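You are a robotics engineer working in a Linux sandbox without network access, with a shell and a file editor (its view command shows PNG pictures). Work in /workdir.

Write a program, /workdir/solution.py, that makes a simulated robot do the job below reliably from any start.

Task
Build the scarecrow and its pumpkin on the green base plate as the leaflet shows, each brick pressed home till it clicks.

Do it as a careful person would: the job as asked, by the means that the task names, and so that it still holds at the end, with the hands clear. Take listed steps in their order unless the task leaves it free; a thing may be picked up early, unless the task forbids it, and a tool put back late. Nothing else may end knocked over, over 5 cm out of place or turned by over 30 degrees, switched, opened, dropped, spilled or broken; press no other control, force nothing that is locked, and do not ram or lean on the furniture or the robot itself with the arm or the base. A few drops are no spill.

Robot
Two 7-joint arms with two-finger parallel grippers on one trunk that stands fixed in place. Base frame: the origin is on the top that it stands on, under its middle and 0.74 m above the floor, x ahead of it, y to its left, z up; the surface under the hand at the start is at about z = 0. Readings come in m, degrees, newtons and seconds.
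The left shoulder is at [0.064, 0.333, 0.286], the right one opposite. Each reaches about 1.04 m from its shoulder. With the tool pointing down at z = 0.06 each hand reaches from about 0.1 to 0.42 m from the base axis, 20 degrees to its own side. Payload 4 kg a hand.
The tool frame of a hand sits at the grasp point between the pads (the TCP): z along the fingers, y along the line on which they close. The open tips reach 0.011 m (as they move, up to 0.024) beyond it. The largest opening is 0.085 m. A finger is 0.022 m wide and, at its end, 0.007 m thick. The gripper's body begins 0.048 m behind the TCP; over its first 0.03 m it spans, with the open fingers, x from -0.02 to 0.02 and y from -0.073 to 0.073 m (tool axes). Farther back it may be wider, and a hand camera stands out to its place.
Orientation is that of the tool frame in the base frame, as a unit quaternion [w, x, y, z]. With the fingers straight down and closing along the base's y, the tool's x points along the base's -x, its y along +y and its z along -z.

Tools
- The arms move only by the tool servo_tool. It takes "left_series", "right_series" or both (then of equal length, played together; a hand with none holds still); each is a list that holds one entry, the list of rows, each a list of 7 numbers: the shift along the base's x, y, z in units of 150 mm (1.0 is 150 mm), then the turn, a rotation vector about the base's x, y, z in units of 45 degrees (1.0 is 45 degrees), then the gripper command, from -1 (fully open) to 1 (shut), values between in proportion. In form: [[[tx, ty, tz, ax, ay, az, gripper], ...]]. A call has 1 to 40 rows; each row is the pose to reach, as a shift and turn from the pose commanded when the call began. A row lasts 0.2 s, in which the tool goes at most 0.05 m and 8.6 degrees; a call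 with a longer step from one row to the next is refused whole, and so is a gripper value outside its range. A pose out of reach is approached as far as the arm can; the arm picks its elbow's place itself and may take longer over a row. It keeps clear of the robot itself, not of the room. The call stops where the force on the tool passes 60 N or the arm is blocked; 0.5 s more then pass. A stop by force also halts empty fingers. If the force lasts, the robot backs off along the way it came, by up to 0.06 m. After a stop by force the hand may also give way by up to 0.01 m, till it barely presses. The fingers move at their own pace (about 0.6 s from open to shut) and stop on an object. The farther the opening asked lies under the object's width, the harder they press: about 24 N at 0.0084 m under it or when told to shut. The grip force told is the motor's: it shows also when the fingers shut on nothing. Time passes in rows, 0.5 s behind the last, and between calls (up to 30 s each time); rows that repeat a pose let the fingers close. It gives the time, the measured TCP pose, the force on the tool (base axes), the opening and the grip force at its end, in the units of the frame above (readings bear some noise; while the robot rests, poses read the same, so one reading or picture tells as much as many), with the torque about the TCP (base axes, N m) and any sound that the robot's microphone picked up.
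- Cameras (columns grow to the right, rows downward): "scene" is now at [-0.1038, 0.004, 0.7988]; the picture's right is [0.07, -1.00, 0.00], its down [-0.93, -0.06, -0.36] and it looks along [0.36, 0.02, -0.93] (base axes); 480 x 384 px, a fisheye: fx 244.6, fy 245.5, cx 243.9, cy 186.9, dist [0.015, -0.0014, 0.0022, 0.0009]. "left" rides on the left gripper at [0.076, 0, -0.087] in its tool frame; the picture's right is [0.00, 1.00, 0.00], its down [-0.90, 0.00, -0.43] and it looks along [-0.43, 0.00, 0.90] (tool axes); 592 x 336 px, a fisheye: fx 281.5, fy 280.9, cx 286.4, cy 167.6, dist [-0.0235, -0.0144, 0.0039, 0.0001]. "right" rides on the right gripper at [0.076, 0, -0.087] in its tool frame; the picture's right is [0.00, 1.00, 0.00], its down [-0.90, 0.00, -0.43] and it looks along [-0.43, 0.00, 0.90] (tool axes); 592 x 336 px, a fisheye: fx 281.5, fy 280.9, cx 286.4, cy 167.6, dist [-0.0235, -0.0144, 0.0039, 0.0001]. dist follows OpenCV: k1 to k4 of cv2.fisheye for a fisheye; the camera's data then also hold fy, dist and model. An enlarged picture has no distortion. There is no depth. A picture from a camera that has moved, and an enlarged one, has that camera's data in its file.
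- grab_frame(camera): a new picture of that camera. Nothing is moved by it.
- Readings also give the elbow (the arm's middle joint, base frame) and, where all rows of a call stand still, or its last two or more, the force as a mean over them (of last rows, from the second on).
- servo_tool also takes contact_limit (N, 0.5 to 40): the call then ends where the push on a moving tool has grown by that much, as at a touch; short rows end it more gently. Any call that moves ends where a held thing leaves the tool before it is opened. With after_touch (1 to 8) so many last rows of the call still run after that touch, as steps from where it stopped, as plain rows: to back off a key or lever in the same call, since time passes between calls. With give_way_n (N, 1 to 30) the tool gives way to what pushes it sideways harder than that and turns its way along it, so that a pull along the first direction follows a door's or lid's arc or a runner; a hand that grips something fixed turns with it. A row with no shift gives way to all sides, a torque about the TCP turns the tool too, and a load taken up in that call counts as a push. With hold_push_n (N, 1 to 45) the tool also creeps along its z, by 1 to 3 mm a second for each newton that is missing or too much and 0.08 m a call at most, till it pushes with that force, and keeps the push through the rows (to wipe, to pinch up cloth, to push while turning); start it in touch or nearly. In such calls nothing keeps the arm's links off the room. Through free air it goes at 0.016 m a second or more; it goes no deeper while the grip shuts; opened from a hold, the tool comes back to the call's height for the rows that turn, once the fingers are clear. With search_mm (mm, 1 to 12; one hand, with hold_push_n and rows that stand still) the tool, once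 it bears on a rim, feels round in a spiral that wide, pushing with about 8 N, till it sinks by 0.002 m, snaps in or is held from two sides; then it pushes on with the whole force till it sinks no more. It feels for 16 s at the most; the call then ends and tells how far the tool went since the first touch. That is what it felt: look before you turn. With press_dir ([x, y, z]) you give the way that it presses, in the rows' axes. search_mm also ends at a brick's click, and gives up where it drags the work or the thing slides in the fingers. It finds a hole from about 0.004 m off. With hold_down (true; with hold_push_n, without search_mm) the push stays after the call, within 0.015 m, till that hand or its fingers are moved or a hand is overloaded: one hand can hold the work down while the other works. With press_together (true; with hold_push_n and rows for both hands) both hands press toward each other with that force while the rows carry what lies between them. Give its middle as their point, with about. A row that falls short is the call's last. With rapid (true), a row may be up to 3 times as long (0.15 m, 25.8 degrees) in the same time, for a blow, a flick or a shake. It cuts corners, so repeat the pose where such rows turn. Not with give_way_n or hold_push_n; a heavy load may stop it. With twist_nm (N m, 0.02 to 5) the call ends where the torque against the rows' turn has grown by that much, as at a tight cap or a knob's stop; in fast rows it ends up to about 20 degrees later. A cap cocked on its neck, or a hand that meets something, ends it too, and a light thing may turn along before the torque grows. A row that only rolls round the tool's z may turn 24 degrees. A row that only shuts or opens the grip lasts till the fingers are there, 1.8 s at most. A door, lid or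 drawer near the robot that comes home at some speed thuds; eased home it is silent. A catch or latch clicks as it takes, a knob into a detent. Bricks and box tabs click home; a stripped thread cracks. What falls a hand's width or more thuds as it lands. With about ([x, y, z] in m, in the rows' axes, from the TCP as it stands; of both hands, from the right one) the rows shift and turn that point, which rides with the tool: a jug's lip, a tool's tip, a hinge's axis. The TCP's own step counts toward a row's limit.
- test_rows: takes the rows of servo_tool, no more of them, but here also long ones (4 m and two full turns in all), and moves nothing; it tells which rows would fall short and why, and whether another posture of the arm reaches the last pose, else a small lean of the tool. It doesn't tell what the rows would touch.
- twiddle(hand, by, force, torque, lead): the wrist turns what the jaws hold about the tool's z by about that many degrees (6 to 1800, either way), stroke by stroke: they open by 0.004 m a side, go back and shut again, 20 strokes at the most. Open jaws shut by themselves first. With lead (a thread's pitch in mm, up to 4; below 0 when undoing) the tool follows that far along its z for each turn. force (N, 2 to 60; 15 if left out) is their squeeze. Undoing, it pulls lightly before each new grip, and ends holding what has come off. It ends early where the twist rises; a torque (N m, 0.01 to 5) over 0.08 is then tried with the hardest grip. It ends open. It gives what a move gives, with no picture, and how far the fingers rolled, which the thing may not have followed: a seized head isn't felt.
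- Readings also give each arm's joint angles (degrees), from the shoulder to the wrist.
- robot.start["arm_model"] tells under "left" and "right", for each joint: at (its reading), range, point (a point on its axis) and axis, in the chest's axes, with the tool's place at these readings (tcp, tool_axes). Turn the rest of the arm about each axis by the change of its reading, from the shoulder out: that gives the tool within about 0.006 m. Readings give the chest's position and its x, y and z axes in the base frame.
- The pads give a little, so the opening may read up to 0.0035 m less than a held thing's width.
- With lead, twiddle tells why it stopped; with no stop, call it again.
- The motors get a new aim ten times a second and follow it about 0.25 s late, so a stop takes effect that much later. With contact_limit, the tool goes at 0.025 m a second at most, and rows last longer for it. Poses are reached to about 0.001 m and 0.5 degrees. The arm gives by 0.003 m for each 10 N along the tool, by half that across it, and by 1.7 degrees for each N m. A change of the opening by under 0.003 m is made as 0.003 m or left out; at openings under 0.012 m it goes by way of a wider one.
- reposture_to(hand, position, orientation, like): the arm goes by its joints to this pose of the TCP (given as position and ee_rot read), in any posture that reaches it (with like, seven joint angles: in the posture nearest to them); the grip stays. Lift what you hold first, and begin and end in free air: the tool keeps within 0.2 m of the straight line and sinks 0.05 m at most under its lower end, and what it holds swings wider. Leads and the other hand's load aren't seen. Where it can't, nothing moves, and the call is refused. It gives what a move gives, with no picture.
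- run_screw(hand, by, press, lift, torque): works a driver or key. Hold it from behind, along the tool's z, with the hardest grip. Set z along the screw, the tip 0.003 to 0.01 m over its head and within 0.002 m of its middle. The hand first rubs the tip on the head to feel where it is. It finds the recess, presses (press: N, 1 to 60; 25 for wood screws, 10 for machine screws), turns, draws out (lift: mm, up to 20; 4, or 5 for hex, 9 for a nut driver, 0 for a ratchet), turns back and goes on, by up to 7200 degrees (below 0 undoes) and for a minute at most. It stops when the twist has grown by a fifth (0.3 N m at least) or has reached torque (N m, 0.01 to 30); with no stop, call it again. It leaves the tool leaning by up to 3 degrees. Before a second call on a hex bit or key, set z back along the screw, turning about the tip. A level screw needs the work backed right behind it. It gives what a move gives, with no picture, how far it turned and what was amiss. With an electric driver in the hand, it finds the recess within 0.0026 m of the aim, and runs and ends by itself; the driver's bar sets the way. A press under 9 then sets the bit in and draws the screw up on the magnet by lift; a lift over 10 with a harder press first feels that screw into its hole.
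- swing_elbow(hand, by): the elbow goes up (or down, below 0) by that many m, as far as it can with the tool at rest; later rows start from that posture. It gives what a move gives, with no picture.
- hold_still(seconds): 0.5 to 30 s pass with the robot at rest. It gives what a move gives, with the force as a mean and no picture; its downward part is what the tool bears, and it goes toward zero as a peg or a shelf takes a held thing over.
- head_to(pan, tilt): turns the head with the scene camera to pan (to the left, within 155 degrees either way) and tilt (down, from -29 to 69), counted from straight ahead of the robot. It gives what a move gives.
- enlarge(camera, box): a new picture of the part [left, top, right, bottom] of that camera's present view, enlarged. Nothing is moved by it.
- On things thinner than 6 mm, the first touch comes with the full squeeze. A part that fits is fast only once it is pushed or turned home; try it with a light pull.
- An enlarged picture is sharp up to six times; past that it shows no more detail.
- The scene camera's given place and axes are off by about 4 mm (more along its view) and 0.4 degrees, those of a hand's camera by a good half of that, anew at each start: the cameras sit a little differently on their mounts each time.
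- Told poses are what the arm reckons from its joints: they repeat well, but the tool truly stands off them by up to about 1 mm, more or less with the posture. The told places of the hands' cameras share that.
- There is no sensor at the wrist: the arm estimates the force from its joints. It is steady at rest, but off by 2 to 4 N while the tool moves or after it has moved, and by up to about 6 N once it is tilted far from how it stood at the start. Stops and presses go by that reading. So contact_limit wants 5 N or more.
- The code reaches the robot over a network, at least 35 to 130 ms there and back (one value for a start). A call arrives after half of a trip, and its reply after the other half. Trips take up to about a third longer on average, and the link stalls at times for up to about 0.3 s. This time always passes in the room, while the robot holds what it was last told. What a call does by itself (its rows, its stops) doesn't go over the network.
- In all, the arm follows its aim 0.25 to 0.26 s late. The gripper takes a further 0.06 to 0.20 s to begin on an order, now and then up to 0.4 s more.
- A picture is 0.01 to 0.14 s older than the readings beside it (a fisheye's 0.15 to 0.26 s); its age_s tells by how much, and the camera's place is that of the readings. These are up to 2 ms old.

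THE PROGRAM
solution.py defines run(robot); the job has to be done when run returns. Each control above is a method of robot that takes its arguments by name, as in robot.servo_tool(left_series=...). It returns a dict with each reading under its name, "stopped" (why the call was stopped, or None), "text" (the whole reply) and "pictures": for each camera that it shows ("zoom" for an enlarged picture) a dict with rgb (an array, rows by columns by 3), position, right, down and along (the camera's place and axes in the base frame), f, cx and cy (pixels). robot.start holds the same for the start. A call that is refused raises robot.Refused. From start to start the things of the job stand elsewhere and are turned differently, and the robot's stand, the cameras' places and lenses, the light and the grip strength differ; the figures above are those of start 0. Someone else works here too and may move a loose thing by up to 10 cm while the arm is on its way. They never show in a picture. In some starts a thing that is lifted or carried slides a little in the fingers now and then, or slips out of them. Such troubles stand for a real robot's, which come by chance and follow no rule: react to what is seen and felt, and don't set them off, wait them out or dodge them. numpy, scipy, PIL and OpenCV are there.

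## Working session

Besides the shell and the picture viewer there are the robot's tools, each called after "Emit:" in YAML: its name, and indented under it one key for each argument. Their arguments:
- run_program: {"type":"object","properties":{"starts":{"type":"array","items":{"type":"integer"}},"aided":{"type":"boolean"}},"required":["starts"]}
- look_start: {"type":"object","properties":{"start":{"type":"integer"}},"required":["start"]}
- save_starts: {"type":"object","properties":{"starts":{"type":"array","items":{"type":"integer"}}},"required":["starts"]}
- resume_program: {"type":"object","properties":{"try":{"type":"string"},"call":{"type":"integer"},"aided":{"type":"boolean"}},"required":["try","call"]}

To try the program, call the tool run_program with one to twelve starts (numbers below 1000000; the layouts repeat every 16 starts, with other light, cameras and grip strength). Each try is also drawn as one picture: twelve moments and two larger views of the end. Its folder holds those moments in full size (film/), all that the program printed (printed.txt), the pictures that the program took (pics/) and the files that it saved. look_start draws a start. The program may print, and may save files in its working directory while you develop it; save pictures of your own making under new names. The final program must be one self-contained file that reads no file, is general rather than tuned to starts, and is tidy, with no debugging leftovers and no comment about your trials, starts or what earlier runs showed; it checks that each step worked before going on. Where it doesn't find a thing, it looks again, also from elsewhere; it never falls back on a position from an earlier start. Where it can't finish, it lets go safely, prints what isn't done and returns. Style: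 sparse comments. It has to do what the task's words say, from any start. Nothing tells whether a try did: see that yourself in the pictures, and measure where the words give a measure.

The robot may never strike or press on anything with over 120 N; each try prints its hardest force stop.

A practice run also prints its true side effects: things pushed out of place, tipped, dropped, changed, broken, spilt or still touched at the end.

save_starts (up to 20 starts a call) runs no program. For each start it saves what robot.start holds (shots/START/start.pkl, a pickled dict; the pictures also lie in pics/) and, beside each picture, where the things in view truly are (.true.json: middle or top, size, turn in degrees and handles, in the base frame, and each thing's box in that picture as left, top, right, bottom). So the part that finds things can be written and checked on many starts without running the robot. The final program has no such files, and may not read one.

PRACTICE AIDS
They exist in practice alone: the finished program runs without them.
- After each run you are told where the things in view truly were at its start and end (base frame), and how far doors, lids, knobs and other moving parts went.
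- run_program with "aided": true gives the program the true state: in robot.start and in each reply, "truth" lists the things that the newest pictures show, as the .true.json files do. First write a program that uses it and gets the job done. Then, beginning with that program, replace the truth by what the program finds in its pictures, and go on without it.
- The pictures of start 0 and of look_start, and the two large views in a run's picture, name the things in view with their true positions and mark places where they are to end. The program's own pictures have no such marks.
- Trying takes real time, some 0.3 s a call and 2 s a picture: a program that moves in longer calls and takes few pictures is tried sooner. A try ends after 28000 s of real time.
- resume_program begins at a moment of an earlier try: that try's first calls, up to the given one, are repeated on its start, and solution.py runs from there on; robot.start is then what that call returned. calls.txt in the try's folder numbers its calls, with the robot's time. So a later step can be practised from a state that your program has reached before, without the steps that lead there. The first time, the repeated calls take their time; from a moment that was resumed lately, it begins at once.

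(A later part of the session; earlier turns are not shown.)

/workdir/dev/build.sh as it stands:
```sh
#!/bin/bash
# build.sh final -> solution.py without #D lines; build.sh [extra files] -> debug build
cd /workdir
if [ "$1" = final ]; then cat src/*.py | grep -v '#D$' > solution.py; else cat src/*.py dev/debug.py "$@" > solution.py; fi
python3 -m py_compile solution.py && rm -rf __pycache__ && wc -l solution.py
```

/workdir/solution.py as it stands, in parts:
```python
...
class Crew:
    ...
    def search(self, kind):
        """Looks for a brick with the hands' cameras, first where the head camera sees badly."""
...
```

```bash
cd /workdir; cat src/30_motion.py src/27_things.py | head -340; cat src/50_planning.py
```

```text
# ---------------------------------------------------------------- the arms

SAFE_HEIGHT = 0.35
ROW_SHIFT, ROW_TURN = 0.04, 7.5
LASTING_LAG = 0.6  # the share of the hand's lag that outlasts a short move
SIDE_STIFFNESS = 2000  # N/m
MOST_GIVE = 0.036  # how far the aim may lie under a pressing hand
OUTWARD_GIVE = 0.85  # how far a loaded hand gives outward for its way up, per metre of reach


def straight(a, b, step=ROW_SHIFT):
    """Poses from a (left out) to b, a row apart."""
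    distance, angle = gap(b, a)
    count = int(np.ceil(max(distance / step, angle / ROW_TURN, 1e-3)))
    return [moved(a, difference(b, a) * k / count) for k in range(1, count + 1)]


def split_turn(a, b):
    """The turn from a to b as a tilt (rotation vector) and a following spin about the vertical (degrees)."""
    x, y, z, w = Rotation.from_matrix(b[:3, :3] @ a[:3, :3].T).as_quat()
    spin = wrap(np.degrees(2 * np.arctan2(z, w)))
    return rotation_vector(turn(Z, -spin)[:3, :3] @ b[:3, :3] @ a[:3, :3].T), spin


class Chain:
    """An arm's kinematics, to foresee where its joints go; the rolling joints keep some degrees to spare."""

    def __init__(self, model, chest, spare):
        self.rest = np.radians(model["at"])
        self.points = apply(chest, model["point"])
        self.axes = unit(np.array(model["axis"]) @ chest[:3, :3].T)
        self.tool = chest @ pose(model["tcp"], np.array(model["tool_axes"]).T)
        margins = np.where(np.arange(7) % 2, 3, spare)
        self.low, self.high = np.radians(np.array(model["range"]) + np.outer(margins, [1, -1])).T
        self.low[3] = np.radians(16)
        self.shoulder = np.r_[self.points[0, :2], self.points[1, 2]]

    def forward(self, joints):
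        matrix, origin = np.eye(3), np.zeros(3)
        points, axes = [], []
        for point, axis, angle in zip(self.points, self.axes, joints - self.rest):
            points.append(matrix @ point + origin)
            axes.append(matrix @ axis)
            matrix = matrix @ rotation(axis * angle)
            origin = points[-1] - matrix @ point
        return pose(origin, matrix) @ self.tool, np.array(points), np.array(axes)

    def solve(self, joints, target, rounds=3):
        for _ in range(rounds):
            tool, points, axes = self.forward(joints)
            error = difference(target, tool)
            jacobian = np.c_[np.cross(axes, tool[:3, 3] - points), axes].T
            joints = joints + jacobian.T @ np.linalg.solve(jacobian @ jacobian.T + 1e-5 * np.eye(6), error)
        return joints, points, np.abs(error).max()

    def track(self, joints, path):
        """The joints at the end of a path and points along the forearm on the way; None if out of range."""
        low, high = np.minimum(self.low, joints - 0.02), np.maximum(self.high, joints + 0.02)
        forearm = []
        for target in path:
            before = joints
            joints, points, error = self.solve(joints, target)
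            if error > 0.004 or (joints < low).any() or (joints > high).any() or np.abs(joints - before).max() > 0.6:
                return None
            forearm.append(np.linspace(points[3], points[5], 6))
        return joints, np.vstack(forearm)

    def polar(self, point):
        x, y = point[:2] - self.shoulder[:2]
        return np.hypot(x, y), np.degrees(np.arctan2(y, x))

    def at(self, radius, azimuth, z):
        return np.r_[self.shoulder[:2] + radius * turn(Z, azimuth)[:2, 0], z]

    def toward(self, azimuth):
        return pose(self.at(0.5, azimuth, SAFE_HEIGHT)) @ turn(Z, azimuth - 180) @ DOWN

    def stretch(self, tool):
        return np.linalg.norm(apply(tool, -WRIST_DEPTH * Z) - self.shoulder)

    def raised(self, tool, z, straighten=False):
        """The pose lifted to a height, and drawn in if the arm would be too short there."""
        result = shift(z=z - tool[2, 3]) @ tool
        if straighten:
            back = np.r_[0, 0, 0, split_turn(tool, DOWN)[0]] * np.clip((z - tool[2, 3]) / 0.22, 0, 1)
            result = moved(result @ shift(z=-0.6 * WRIST_DEPTH), back) @ shift(z=0.6 * WRIST_DEPTH)
            result[2, 3] = z
        inward = unit((self.shoulder - apply(tool, -WRIST_DEPTH * Z)) * [1, 1, 0])
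        limit = max(0.7, self.stretch(tool))
        for _ in range(60):
            if self.stretch(result) <= limit:
                break
            result = pose(0.005 * inward) @ result
        return result

    def perch(self, tool):
        """An upright pose high above a tool pose, and the plain elbow-up posture for it."""
        radius, azimuth = self.polar(apply(tool, -0.5 * WRIST_DEPTH * Z))
        roll = np.clip(wrap(split_turn(DOWN, tool)[1] - azimuth + 180), -160, 160)
        target = pose(self.at(np.clip(radius, 0.36, 0.55), azimuth, SAFE_HEIGHT)) @ turn(Z, azimuth + roll - 180) @ DOWN
        joints = np.radians([azimuth * np.sign(self.axes[0, 2]), 20, 0, 70, 0, 90, 0])
        upright, _, axes = self.forward(joints)
        joints[6] = np.radians(split_turn(upright, target)[1]) * np.sign(axes[6, 2])
        return target, self.solve(joints, target, 8)[0]

    def crossings(self, a, b):
        """Ways from a to b: in a line or round the shoulder, spinning the short or the long way."""
        tilt, short = split_turn(a, b)
        (radius_a, azimuth_a), (radius_b, azimuth_b) = self.polar(a[:3, 3]), self.polar(b[:3, 3])
        for spin, round_about in itertools.product((short, short - np.copysign(360, short)), (False, True)):
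            length = np.linalg.norm(b[:3, 3] - a[:3, 3])
            if round_about:
                length += max(radius_a, radius_b) * np.radians(abs(azimuth_b - azimuth_a)) * 0.4
            angle = np.hypot(spin, np.degrees(np.linalg.norm(tilt)))
            count = int(np.ceil(max(length / ROW_SHIFT, angle / ROW_TURN, 1e-3)))
            path = []
            for t in np.arange(1, count + 1) / count:
                position = a[:3, 3] + t * (b[:3, 3] - a[:3, 3])
                if round_about:
                    position = self.at(radius_a + t * (radius_b - radius_a),
                                       azimuth_a + t * (azimuth_b - azimuth_a), position[2])
                path.append(pose(position, rotation(Z * np.radians(spin) * t) @ rotation(tilt * t) @ a[:3, :3]))
            yield path

    def routes(self, joints, a, b, skin, solids):
        """Free and reachable paths from a to b (up, across, down), lowest first, each with its last joints."""
        lowest = max(a[2, 3], b[2, 3])
        room_a, room_b = (min(0.012, clearance(apply(end, skin), solids)) - 0.002 for end in (a, b))
        heights = np.arange(lowest, max(lowest, SAFE_HEIGHT) + 0.03, 0.05)
        for straighten, z in itertools.product((False, True), heights):
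            over_a, over_b = self.raised(a, z, straighten), self.raised(b, z, straighten)
            up, down = straight(a, over_a), straight(over_b, b)
            if clearance(swept(up, skin), solids) < room_a or clearance(swept(down, skin), solids) < room_b:
                continue
            near = gap(over_a, over_b)[0] < 0.03 and gap(over_a, over_b)[1] < 10
            for across in self.crossings(over_a, over_b):
                if clearance(swept(across, skin), solids) < (min(room_a, room_b) if near else 0.015):
                    continue
                path = up + across + across[-1:] + down
                result = self.track(joints, path)
                if result and clearance(result[1], solids, 0.06) >= 0.055:
                    yield path, result[0]


class Lens:
    """A camera that takes enlarged, distortion-free pictures."""

    def __init__(self, robot, name):
        self.robot, self.name = robot, name
        self.data = robot.start["pictures"][name]
        self.correction, self.white = np.eye(4), None

    def picture(self, frame, points):
        """A view that takes in the points, and the camera's pose as the robot tells it."""
        data = self.data
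        p = apply(inverse(frame), points)
        angle = np.minimum(np.arctan2(np.hypot(p[:, 0], p[:, 1]), p[:, 2]), 1.3)
        bent = angle * (1 + sum(k * angle ** (2 * n + 2) for n, k in enumerate(data["dist"])))
        pixels = unit(p[:, :2]) * bent[:, None] * data["f"] + [data["cx"], data["cy"]]
        size = np.array(data["rgb"].shape[1::-1])
        half = np.minimum(max(np.ptp(pixels, axis=0).max() / 2, 30), np.minimum(size / 2 - 1, 0.68 * size.min()))
        middle = np.clip((pixels.min(0) + pixels.max(0)) / 2, half, size - 1 - half)
        box = [int(v) for v in (*(middle - half), *(middle + half))]
        zoom = self.robot.enlarge(camera=self.name, box=box)["pictures"]["zoom"]
        told = camera_frame(zoom)
        view = View(np.asarray(zoom["rgb"]), told @ self.correction, zoom["f"], zoom["cx"], zoom["cy"])
        view.white = self.white
        return view, told


class Ear:
    """Counts the bricks that are home: those that clicked, less those that popped off again."""

    def __init__(self):
        self.home = 0

    def listen(self, reply):
        heard = reply.get("heard") or ""
        self.home += heard.count("click") - heard.count("pop")
        return reply


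class Arm:
    def __init__(self, robot, name, ear):
        self.robot, self.name, self.ear, self.reply = robot, name, ear, robot.start
        chest = pose(robot.start["chest position"], np.array(robot.start["chest axes"]).T)
        self.chain, self.wary_chain = (Chain(robot.start["arm_model"][name], chest, spare) for spare in (2, 8))
        self.lens = Lens(robot, name)
        self.aim, self.opening = self.tool, FULL_OPENING
        self.parked = self.calibrated = False
        self.idle_force = self.force

    def reading(self, what):
        return self.reply[f"{self.name}_{what}"]

    @property
    def tool(self):
        w, x, y, z = self.reading("ee_rot")
        return pose(self.reading("position"), Rotation.from_quat([x, y, z, w]).as_matrix())

    @property
    def joints(self):
        return np.radians(self.reading("joint angles"))

    @property
    def width(self):
        return self.reading("width")

    @property
    def force(self):
        return np.array(self.reading("wrist_force"))

    def series(self, path):
        grip = float(np.clip(1 - 2 * self.opening / FULL_OPENING, -1, 1))
        steps = [difference(target, self.aim) / np.repeat([0.15, np.pi / 4], 3) for target in path]
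        return {f"{self.name}_series": [[[*map(float, step), grip] for step in steps]]}

    def first_part(self, path):
        turned = [gap(target, self.aim)[1] > 165 for target in path[:40]]
        return turned.index(True) if any(turned) else len(turned)

    def can_follow(self, path):
        return "fall short" not in self.robot.test_rows(**self.series(path[:self.first_part(path)]))["text"]

    def follow(self, path, **options):
        """Plays a path, one pose a row. Returns why it stopped early, or None."""
        self.parked = False
        while path:
            count = self.first_part(path)
            self.reply = self.ear.listen(self.robot.servo_tool(**self.series(path[:count]), **options))
            self.aim, path = path[count - 1], path[count:]
            note_reply(self, options)  #D
            stopped = self.reply["stopped"] or ("out of reach" if "out of reach" in self.reply["text"] else None)
            if stopped:
                self.aim = self.tool
                return stopped
        return None

    def go(self, path):
        stopped = self.follow(path)
        if stopped:
            bumped = "force" in stopped or "blocked" in stopped
            raise (Missing if bumped else Trouble)(f"the {self.name} arm stopped: {stopped}")

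    def feel_toward(self, target):
        """Goes gently toward a pose, till a touch holds the hand twice at one place. Returns the way left."""
        for _ in range(4):
            before = self.tool
            if not self.follow(straight(self.aim, target, 0.005), contact_limit=8):
                return 0.0
            if min(gap(self.tool, before)[0], gap(self.tool, target)[0]) < 0.002:
                break
        return gap(self.tool, target)[0]

    def settle(self, target):
        """Goes to a pose nearby, making up for the lag that the joints' friction leaves."""
        path = straight(self.aim, moved(target, LASTING_LAG * difference(self.aim, self.tool)), 0.01)
        self.go(path + path[-1:])
        self.idle_force = self.force

    def dab(self, target, height):
        """Comes down gently on a pose nearby from a height, anew if the hand is held up beside it."""
        for _ in range(3):
            over = shift(z=height) @ moved(target, LASTING_LAG * difference(self.aim, self.tool) * [1, 1, 0, 0, 0, 1])
            up = straight(self.aim, shift(z=over[2, 3] - self.aim[2, 3]) @ self.aim, 0.006)
            down = straight(over, shift(z=-height) @ over, 0.002)
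            self.go(up + up[-1:] + straight(up[-1], over, 0.004) + down + down[-1:])
            miss = difference(self.tool, target)
            if np.hypot(*miss[:2]) < 0.0006 or miss[2] < 0.002:
                return
            note("  again", miss[:3] * 1e3)  #D

    def press(self, most, lowest, count):
        """Presses straight down, step by step, till so many bricks are home, a force is reached or the hand slips."""
        start, before = self.tool[:3, 3], self.ear.home  #D
        start = self.tool[:3, 3]
        give = Z + OUTWARD_GIVE * (start - self.chain.shoulder) * [1, 1, 0]
        curve = []  #D
        while self.ear.home < count and self.tool[2, 3] - self.aim[2, 3] < MOST_GIVE:
            force, point = self.force - self.idle_force, self.tool[:3, 3]
            curve.append((point, force))  #D
            if force[2] > most or point[2] < lowest or apart(point, start) > 0.004:
                break
            step = -0.002 * Z if force[2] < 2 else force * [1, 1, 0] / SIDE_STIFFNESS - 0.002 * give
            if self.follow([pose(step) @ self.aim] * 2):
                break
        note_curve(curve + [(self.tool[:3, 3], self.force - self.idle_force)] * (self.ear.home >= count), self.ear.home - before)  #D

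    def dwell(self, count):
        """Keeps up a press for a moment, as a click may come late and pictures lag."""
        before = self.ear.home  #D
        self.follow([self.aim] * (5 if self.ear.home < count else 1))
        if before < count or self.ear.home != before: note("  dwell", self.ear.home - before)  #D

    def unload(self, keep=0.0):
        """Eases a press down to a force."""
        share = min(1.0, keep / max((self.force - self.idle_force)[2], 1.0))
        self.go(straight(self.aim, moved(self.tool, share * difference(self.aim, self.tool)), 0.006))

    def back_off(self, height):
        """Takes the load off a pressing hand and lifts it straight up."""
        free = self.tool
        self.go(straight(self.aim, free, 0.006) + straight(free, shift(z=height) @ free, 0.015))

    def grip(self, opening):
        self.opening = opening
        self.follow([self.aim])
< truncated lines 310-397 >
...in range(0, 360, 15)], (0,)
    else:
        closings = [np.cross(up, Z), np.cross(Z, up), Z, -Z]
    height = 2 * extent(box, up)
    depths = {height - 0.0012: 0} if height < 0.012 else {min(height - 0.006, 0.024): 0, min(height - 0.0105, 0.018): 0.6}
    for closing in closings:
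        width, along = 2 * extent(box, closing), np.cross(up, closing)
        spare = extent(box, along) - 0.01
        offsets = [0.0] + [s * d for d in (0.006, 0.016, 0.032, 0.048) if d < spare and not kind.cylinder for s in (1, -1)]
        for tilt, skew, offset, depth, space in itertools.product(tilts, skews, offsets, depths, (0.008, 0.0035)):
            matrix = np.c_[along, closing, -up] @ turn(Y, tilt)[:3, :3]
            slope = abs(np.sin(np.radians(tilt)))
            opening = width / np.cos(np.radians(skew)) + 0.022 * np.tan(np.radians(abs(skew))) + 2 * space
            if opening > FULL_OPENING or depth - 0.011 * slope < 0.001:
                continue
            tip = box.frame[:3, 3] + along * (offset + 0.007 * matrix[:, 2] @ along)
            tip = tip + up * (height / 2 - depth + 0.011 * slope)
            cost = abs(tilt) * (0.15 if height < 0.012 else 0.04) + 120 * abs(offset) + depths[depth]
            cost += 20 * max(width - 0.032, 0) + (0.5 if space < 0.005 else 0) + 0.08 * abs(skew)
            tool = pose(tip - matrix[:, 2] * tip_reach(width), matrix)
            yield Grasp(tool, width, opening, cost, pose(tip) @ turn(up, skew) @ pose(-tip) @ tool)


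def turning_grasps(kind, up, new):
    """Slanting grasps with which the hand clears the table both before and after a quarter turn."""
    width = 2 * extent(kind.hull, np.cross(up, new))
    for sign, tilt, space in itertools.product((1, -1), (45, 35, 55), (0.008, 0.0035)):
        closing, cos, sin = sign * np.cross(up, new), np.cos(np.radians(tilt)), np.sin(np.radians(tilt))
        along, tip = -up * cos - new * sin, kind.hull.frame[:3, 3]
        for way, slope in ((up, sin), (new, cos)):
            half = extent(kind.hull, way)
            tip = tip + way * max(half - 0.02, 0.011 * slope + 0.002 - half)
        tool = pose(tip - along * tip_reach(width), np.c_[np.cross(closing, along), closing, along])
        yield Grasp(tool, width, width + 2 * space, 0.5 if space < 0.005 else 0)


def cargo_skin(kind, grasp):
    return np.vstack([hand_skin(grasp.width), apply(inverse(grasp.tool), kind.skin)])


def lifted(tool):
    return shift(z=0.025) @ tool @ shift(z=-0.025)


class Goal:
    """Where a brick is to go; with no step it is only put down."""

    def __init__(self, frame, step=None, cost=0.0):
        self.frame, self.step, self.cost = frame, step, cost


class Plan:
    def __init__(self, arm, brick, grasp, goal, cost):
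        self.arm, self.brick, self.grasp, self.goal, self.cost = arm, brick, grasp, goal, cost
        self.tool = brick.frame @ grasp.entry
        self.approach = self.tool @ shift(z=-LOOKING_DISTANCE)


class Planner:
    def __init__(self, world, arms):
        self.world, self.arms = world, arms
        self.barred = []
        self.worst_direct = 3.5

    @contextlib.contextmanager
    def trial(self, arm, tool):
        """Bars a pose from the next plans if what is tried there fails."""
        self.barred.append((arm, tool))
        yield
        self.barred.pop()

    def above(self, goal, kind, held):
        """The tool's pose from which a held brick goes straight down to its goal."""
        rise = 0.045
        if goal.step:
            rise = max(rise, self.world.top() + 0.025 + kind.height - goal.frame[2, 3])
        return shift(z=rise) @ goal.frame @ inverse(held)

    def strain(self, arm, tool):
        """A cost for working near the ends of the arm's reach."""
        stretch = arm.chain.stretch(tool)
        if not 0.25 < stretch < 0.726 or any(a is arm and gap(tool, t)[0] < 0.03 and gap(tool, t)[1] < 12 for a, t in self.barred):
            return np.inf
        return 12 * max(stretch - 0.64, 0) + 12 * max(0.3 - stretch, 0)

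    def arrival(self, arm, target, opening, solids):
        """The joints with which the empty hand gets to a pose, or None."""
        if gap(arm.aim, target)[0] < 0.05 and gap(arm.aim, target)[1] < 20:
            start, joints = arm.aim, arm.joints
        else:
            start, joints = arm.chain.perch(target)
        route = next(arm.wary_chain.routes(joints, start, target, hand_skin(opening), solids), None)
        return route and route[1]

    def delivery(self, arm, joints, start, kind, grasp, goal, solids):
        """Whether a held brick can be brought to its goal."""
        tool, above = goal.frame @ grasp.tool, self.above(goal, kind, inverse(grasp.tool))
        routes = arm.wary_chain.routes(joints, start, above, cargo_skin(kind, grasp), solids)
        return any(arm.chain.track(end, straight(above, shift(z=-0.008) @ tool)) for _, end in itertools.islice(routes, 3))

    def best_goal(self, arm, joints, start, kind, grasp, goals, solids):
        options = []
        for goal in goals:
            tool = goal.frame @ grasp.tool
            options.append((goal.cost + self.strain(arm, tool) + 0.003 * gap(tool, start)[1], goal, tool))
        tries = 0
        for cost, goal, tool in sorted(options, key=lambda option: option[0]):
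            if np.isinf(cost) or tries == 3:
                break
            opening = grasp.width + 2 * RELEASE_GAP
            if all(hand_room(shift(z=z) @ tool, opening, solids) > 0.0005 for z in (0, 0.02, 0.05, 0.09)):
                tries += 1
                if self.delivery(arm, joints, start, kind, grasp, goal, solids):
                    return cost, goal
        return np.inf, None

    def plan(self, brick, arms, choice, goals, limit=np.inf, margin=0.007):
        """The cheapest way to pick a brick with one of a choice of grasps and bring it to a goal, or None."""
        things, ground = self.world.things(brick), self.world.ground()
        options = []
        for grasp, arm in itertools.product(choice, arms):
            tool = brick.frame @ grasp.entry
            slant = 180 - lean(tool @ CAMERA_MOUNT)
            cost = grasp.cost + self.strain(arm, tool) + (0.4 if arm.parked else 0) + 0.025 * max(slant - 48, 0)
            if gap(arm.aim, tool)[0] < 0.13:
                cost += min(0.02 * gap(arm.aim, tool)[1], 0.7)
            options.append((cost, arm, grasp, tool))
        best, tries = None, 0
        for cost, arm, grasp, tool in sorted(options, key=lambda option: option[0]):
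            if cost >= limit or tries == 60:
                break
            room = np.inf
            for back in (0, 0.012, 0.03):
                if room >= 0.0005:
                    room = min(room, hand_room(tool @ shift(z=-back), grasp.opening, things, margin))
            cost += 400 * max(0.005 - room, 0) + 600 * max(0.0025 - room, 0)
            if room < 0.0005 or cost >= limit or any(hand_room(tool, opening, ground, margin) < 0.0003
                                                     for opening in (grasp.width + 0.006, grasp.opening)):
                continue
            ends = [goal for goal in goals if np.isfinite(self.strain(arm, goal.frame @ grasp.tool))
                    and hand_room(goal.frame @ grasp.tool, grasp.width + 2 * RELEASE_GAP, ground + things) > 0.0005]
            if not ends:
                continue
            tries += 1
            approach = tool @ shift(z=-LOOKING_DISTANCE)
            joints = self.arrival(arm, approach, grasp.opening, self.world.solids())
            there_and_back = straight(approach, tool) + straight(tool, lifted(tool))
            result = joints is not None and arm.chain.track(joints, there_and_back)
            if result:
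                more, goal = self.best_goal(arm, result[0], lifted(tool), brick.kind, grasp, ends, ground + things)
                if cost + more < limit:
                    limit = cost + more
                    best = Plan(arm, brick, grasp, goal, limit)
                    limit -= 0.15
        return best

    def seats(self, step):
        return [Goal(self.world.plate @ step.seat @ turn(Z, angle), step) for angle in step.kind.turns]

    def resting_places(self, kind, arms):
        """A few free points near the plate that are well in reach and away from tall things."""
        world = self.world
        tall = world.trunk + world.furniture()

        def merit(spot):
            point, room = spot
            reach = min(abs(arm.chain.polar(point)[0] - 0.45) for arm in arms)
            distance = apart(point, world.plate[:3, 3])
            nearest = min(solid.distance(point + 0.07 * Z) for solid in tall)
            return (20 * room - 6 * max(reach - 0.1, 0) - 2 * distance - 12 * max(0.17 - distance, 0)
                    - 12 * max(0.16 - nearest, 0) - 0.8 * (point[2] == 0))

        chosen = []
        for point, _ in sorted(world.free_spots(kind), key=merit, reverse=True):
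            if len(chosen) < 6 and all(apart(point, other) > 0.07 for other in chosen):
                chosen.append(point)
        return chosen

    def turning_cost(self, kind, frame, solids):
        """Roughly what the next quarter turn of a fallen brick will cost; nothing for an upright one."""
        up = upward(kind, frame)
        if up[2] == 1:
            return 0
        options = [(self.strain(arm, frame @ grasp.tool), arm, grasp) for new in next_ups(kind, up)
                   for grasp in turning_grasps(kind, up, new) if not grasp.cost for arm in self.arms]
        roomy = ((cost, arm, frame @ grasp.tool, grasp.opening) for cost, arm, grasp in sorted(options, key=lambda o: o[0])
                 if np.isfinite(cost) and hand_room(frame @ grasp.tool, grasp.opening, solids) > 0.003)
        for k, (cost, arm, tool, opening) in enumerate(itertools.islice(roomy, 4)):
            if self.arrival(arm, tool, opening, solids) is not None:
                inward = unit((arm.chain.shoulder - tool[:3, 3]) * [1, 1, 0])
                return cost + max(inward @ tool[:3, 2], 0) + 0.3 * k
        return np.inf

    def put_downs(self, brick, up, arms):
        goals, solids = [], self.world.solids(brick)
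        for k, point in enumerate(self.resting_places(brick.kind, arms)):
            for yaw in range(0, 360, 45):
                frame = resting(brick.kind, turn(Z, yaw) @ standing(up), point, point[2])
                goals.append(Goal(frame, cost=0.15 * k + self.turning_cost(brick.kind, frame, solids)))
        return [goal for goal in goals if np.isfinite(goal.cost)]

    def toward(self, step, brick, arms):
        """The next move that gets a brick nearer to its seat: straight there, turned over or to a better place."""
        if upward(brick.kind, brick.frame)[2] < 1:
            return self.turn_over(brick, arms) or self.aside(brick, arms)
        choice = grasps(brick.kind, brick.frame, SEATING_TILTS)
        return self.plan(brick, arms, choice, self.seats(step), self.worst_direct) or self.aside(brick, arms)

    def aside(self, brick, arms):
        """A move to a free place, if need be with an awkward grasp and little room."""
        kind, frame = brick.kind, brick.frame
        goals = self.put_downs(brick, upward(kind, frame), arms)
        return (self.plan(brick, arms, grasps(kind, frame, CARRYING_TILTS), goals)
                or self.plan(brick, arms, grasps(kind, frame, AWKWARD_TILTS, SKEWS), goals, margin=0.001))

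    def turn_over(self, brick, arms):
        up, best = upward(brick.kind, brick.frame), None
        for new in next_ups(brick.kind, up):
            choice, goals = turning_grasps(brick.kind, up, new), self.put_downs(brick, new, arms)
            best = self.plan(brick, arms, choice, goals, best.cost if best else np.inf) or best
        return best

    def pressing_poses(self, arm, point):
        """Poses of the shut hand with its tips on a point, the most upright first."""
        solids, facing = self.world.solids(), split_turn(DOWN, arm.aim)[1]
        for tilt, yaw in itertools.product(SEATING_TILTS, (0, 90, -90, 180)):
            tips = pose(point) @ turn(Z, facing + yaw) @ DOWN @ turn(Y, tilt)
            tool = tips @ shift(0.011 * np.sign(tilt), 0, -tip_reach(0))
            if np.isfinite(self.strain(arm, tool)) and hand_room(shift(z=0.008) @ tool, 0, solids) > 0.002:
                yield tool

    def choose_facing(self, arms):
        """The plate looks the same both ways round: take the way in which the pumpkin is easiest to set."""
        world, step = self.world, STEPS[-1]
        loose, world.loose, world.built = world.loose, [], STEPS[:-1]
        options = []
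        for plate in (world.plate, world.plate @ turn(Z, 180)):
            world.plate = plate
            point = self.resting_places(step.kind, arms)[0]
            stand_in = Brick(step.kind, resting(step.kind, np.eye(4), point, point[2]))
            plan = self.plan(stand_in, arms, grasps(step.kind, stand_in.frame, SEATING_TILTS), self.seats(step))
            options.append((plan.cost if plan else np.inf, plate))
        world.plate, world.loose, world.built = min(options, key=lambda option: option[0])[1], loose, []
        note('facing', [round(o[0], 1) for o in options])  #D

    def boxed_in(self, brick, arms):
        """Whether the scarecrow, once it has grown, will be in the way of picking this brick."""
        world = self.world
        if apart(brick.middle, world.plate[:3, 3]) > 0.2:
            return False
        built, loose = world.built, world.loose
        last = max(k for k, step in enumerate(STEPS) if step.kind is brick.kind)
        world.built, world.loose = STEPS[:last], [brick]
        plan = self.toward(STEPS[last], brick, arms)
        world.built, world.loose = built, loose
        return plan is None or plan.cost > 2.4

    def viewpoints(self, arm, point, distance, lowest, unlike=None):
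        """Tool poses from which the hand's camera sees a point, the easiest first."""
        solids = self.world.solids()
        walls = self.world.trunk + self.world.furniture()
        options = []
        for yaw, tilt in itertools.product(range(0, 360, 30), (0, -20, 20, -40, 35)):
            attitude = turn(Z, yaw) @ DOWN @ turn(Y, tilt)
            tool = pose(point - apply(attitude @ CAMERA_MOUNT, distance * Z)) @ attitude
            roll = wrap(yaw + 180 - arm.chain.polar(tool[:3, 3])[1])
            alike = 0 if unlike is None else max(110 - gap(tool, unlike)[1], 0)
            if tool[2, 3] > lowest:
                options.append((self.strain(arm, tool) + 0.03 * abs(tilt) + 0.006 * abs(abs(roll) - 60) + 0.3 * alike, tool))
        for cost, tool in sorted(options, key=lambda option: option[0]):
            eye = apply(tool, CAMERA_MOUNT[:3, 3])
            if np.isfinite(cost) and hand_room(tool, FULL_OPENING, solids) > 0.015 \
                    and hidden(disc(point, 0.03), eye, walls).mean() < 0.3 \
                    and self.arrival(arm, tool, FULL_OPENING, solids) is not None:
                yield tool
```

```bash
cd /workdir; cat src/27_things.py | head -5; sed -n 1,32p src/50_planning.py; dev/build.sh final; awk 'length>120{print FILENAME":"FNR": "length": "$0}' solution.py; python3 -m pyflakes solution.py 2>&1 | head; grep -n "note\|spy\|print" solution.py; python3 - <<'E'
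import ast,re,collections
s=open('/workdir/solution.py').read(); t=ast.parse(s)
names=collections.Counter(re.findall(r'[A-Za-z_][A-Za-z_0-9]*',s))
print([n for n,c in names.items() if c==1 and re.search(r'(def |class |^|self\.|, )'+n+r'\b( =|\(|,)',s,re.M) and not re.search(r'(np|cv2|itertools|functools|linalg|contextlib)\.'+n,s)])
# unused locals / args
for f in ast.walk(t):
    if isinstance(f,ast.FunctionDef):
        st={n.id for n in ast.walk(f) if isinstance(n,ast.Name) and isinstance(n.ctx,ast.Store)}|{a.arg for a in f.args.args}
        ld={n.id for n in ast.walk(f) if isinstance(n,ast.Name) and isinstance(n.ctx,ast.Load)}
        u=st-ld-{'_','self'}
        if u: print(f.name,u)
at_st={n.attr for n in ast.walk(t) if isinstance(n,ast.Attribute) and isinstance(n.ctx,ast.Store)}
at_ld={n.attr for n in ast.walk(t) if isinstance(n,ast.Attribute) and isinstance(n.ctx,ast.Load)}
print(at_st-at_ld)
E
```

```text
# ---------------------------------------------------------------- finding the board, the leaflet and the bin

def border(length, width, grow, z=0.0):


# ---------------------------------------------------------------- choosing grasps

LOOKING_DISTANCE = 0.075
RELEASE_GAP = 0.004
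SEATING_TILTS = (0, -10, 10, -18, 18, -25, 25, -32, 32)
CARRYING_TILTS = (0, -12, 12, -24, 24, -34, 34, -44, 44)
AWKWARD_TILTS, SKEWS = range(-56, 57, 7), (0, -15, 15, -30, 30)
AXES = np.vstack([np.eye(3), -np.eye(3)])


def upward(kind, frame):
    """The direction in the brick that points up."""
    up = AXES[(AXES @ frame[2, :3]).argmax()]
    return unit(frame[2, :3] * [1, 1, 0]) if kind.cylinder and not up[2] else up


def standing(up):
    """An attitude in which a given direction in the brick points up."""
    side = unit(np.cross(up, np.eye(3)[np.abs(up).argmin()]))
    return pose(matrix=np.array([side, np.cross(up, side), up]))


def next_ups(kind, up):
    """The directions in a fallen brick to bring up next, each a quarter turn that the fingers can span."""
    sideways = [turn(Z, a)[:3, 0] for a in range(0, 360, 45 if kind.cylinder else 90)]
    if up[2]:
        spanned = [new for new in sideways if extent(kind.body, np.cross(up, new)) < 0.033]
        return [new for new in spanned if extent(kind.body, new) < 0.02] or spanned
    return [Z] if extent(kind.body, np.cross(up, Z)) < 0.033 else [X, -X]

2402 solution.py
solution.py:279: 124:         tubes = [s - [PITCH / 2, PITCH / 2, STUD_HEIGHT + self.height] for s in self.studs if (s > self.studs[0])[:2].all()]
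solution.py:568: 121:         maps[:, cv2.dilate(self.view.covered().astype(np.uint8), None) > 0] = np.r_[[0.15] * DIRECTIONS, 0, 0.4][:, None]
solution.py:710: 125:                     more = [locate(view, kind, point, kind.radius, floor, fallen) for kind in KINDS if kind.colour == colour]
solution.py:747: 122:     return np.array([np.vstack([wall, wall])] + [np.vstack([border(length, width, d, z), contents]) for z in (height, 0)])
solution.py:783: 126:         guesses = guesses[(apart(guesses[:, 1:], guesses[0, 1:]) > 0.04) | (np.abs(wrap(guesses[:, 3] - guesses[0, 3])) > 20)]
solution.py:1157: 123:             self.trunk += [rod(shoulder * [1, 1, 0], shoulder, 0.05), rod(shoulder - 0.06 * Z, shoulder + 0.05 * Z, 0.072)]
solution.py:1312: 122:     depths = {height - 0.0012: 0} if height < 0.012 else {min(height - 0.006, 0.024): 0, min(height - 0.0105, 0.018): 0.6}
solution.py:1316: 123:         offsets = [0.0] + [s * d for d in (0.006, 0.016, 0.032, 0.048) if d < spare and not kind.cylinder for s in (1, -1)]
solution.py:1389: 131:         if not 0.25 < stretch < 0.726 or any(a is arm and gap(tool, t)[0] < 0.03 and gap(tool, t)[1] < 12 for a, t in self.barred):
solution.py:1406: 123:         return any(arm.chain.track(end, straight(above, shift(z=-0.008) @ tool)) for _, end in itertools.islice(routes, 3))
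solution.py:1493: 123:         roomy = ((cost, arm, frame @ grasp.tool, grasp.opening) for cost, arm, grasp in sorted(options, key=lambda o: o[0])
solution.py:1575: 125:                 options.append((self.strain(arm, tool) + 0.03 * abs(tilt) + 0.006 * abs(abs(roll) - 60) + 0.3 * alike, tool))
solution.py:1749: 124:             misses = [difference(camera @ moved(np.eye(4), x[:6]) @ plate, plate_at(x)) / weights for camera, plate in seen]
solution.py:1750: 123:             return np.r_[np.ravel(misses), x[:3] / [0.003, 0.003, 0.005], x[3:6] / 0.005, x[8] / (1e-4 if flat else 0.003)]
solution.py:1767: 121:         view.screens = [solid.grown(0.009) for solid in MAST] + [solid.grown(-0.25 * solid.half.min()) for solid in arms]
solution.py:1789: 121:         out_of_sight = [b for b in world.loose if hidden(b.solid.corners(), tiles[0].eye, tiles[0].screens).mean() > 0.3]
solution.py:1808: 121:             frame, score = find_pale(view, paleness(view, grey), probes, period, lambda p: apart(p, rough[:3, 3]) < 0.07)
solution.py:1850: 134:                 frame = max(frame, frame @ turn(Z, 180), key=lambda f: Fit(tile, world.structure(), f, [0.003] * 3 + [2] * 3).outline)
solution.py:1883: 124:             if brick.merit > 0.57 and (view.shows(brick.solid.corners()).mean() > 0.7 or apart(brick.middle, point) < 0.02):
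solution.py:2149: 121:         """Presses with the shut fingers till so many bricks are home. Returns how high over a seat they came to rest."""
solution.py:2268: 126:             choices += [planner.put_downs(brick, upward(load.kind, frame), [arm]) for frame in (load.goal.frame, brick.frame)]
python3.13: No module named pyflakes
2183:            print(f"The {step.name} was pressed quite down, but no click was heard.")
2291:        """Puts things right after a joint was heard to come apart: notes what has come off and presses the rest."""
2309:            print("A joint popped and did not click again when it was pressed.")
2401:        print(f"Not finished: {reason}. Still to be set: {left}.")
['run']
split_turn {'x', 'y'}
look_round {'found'}
set()
```

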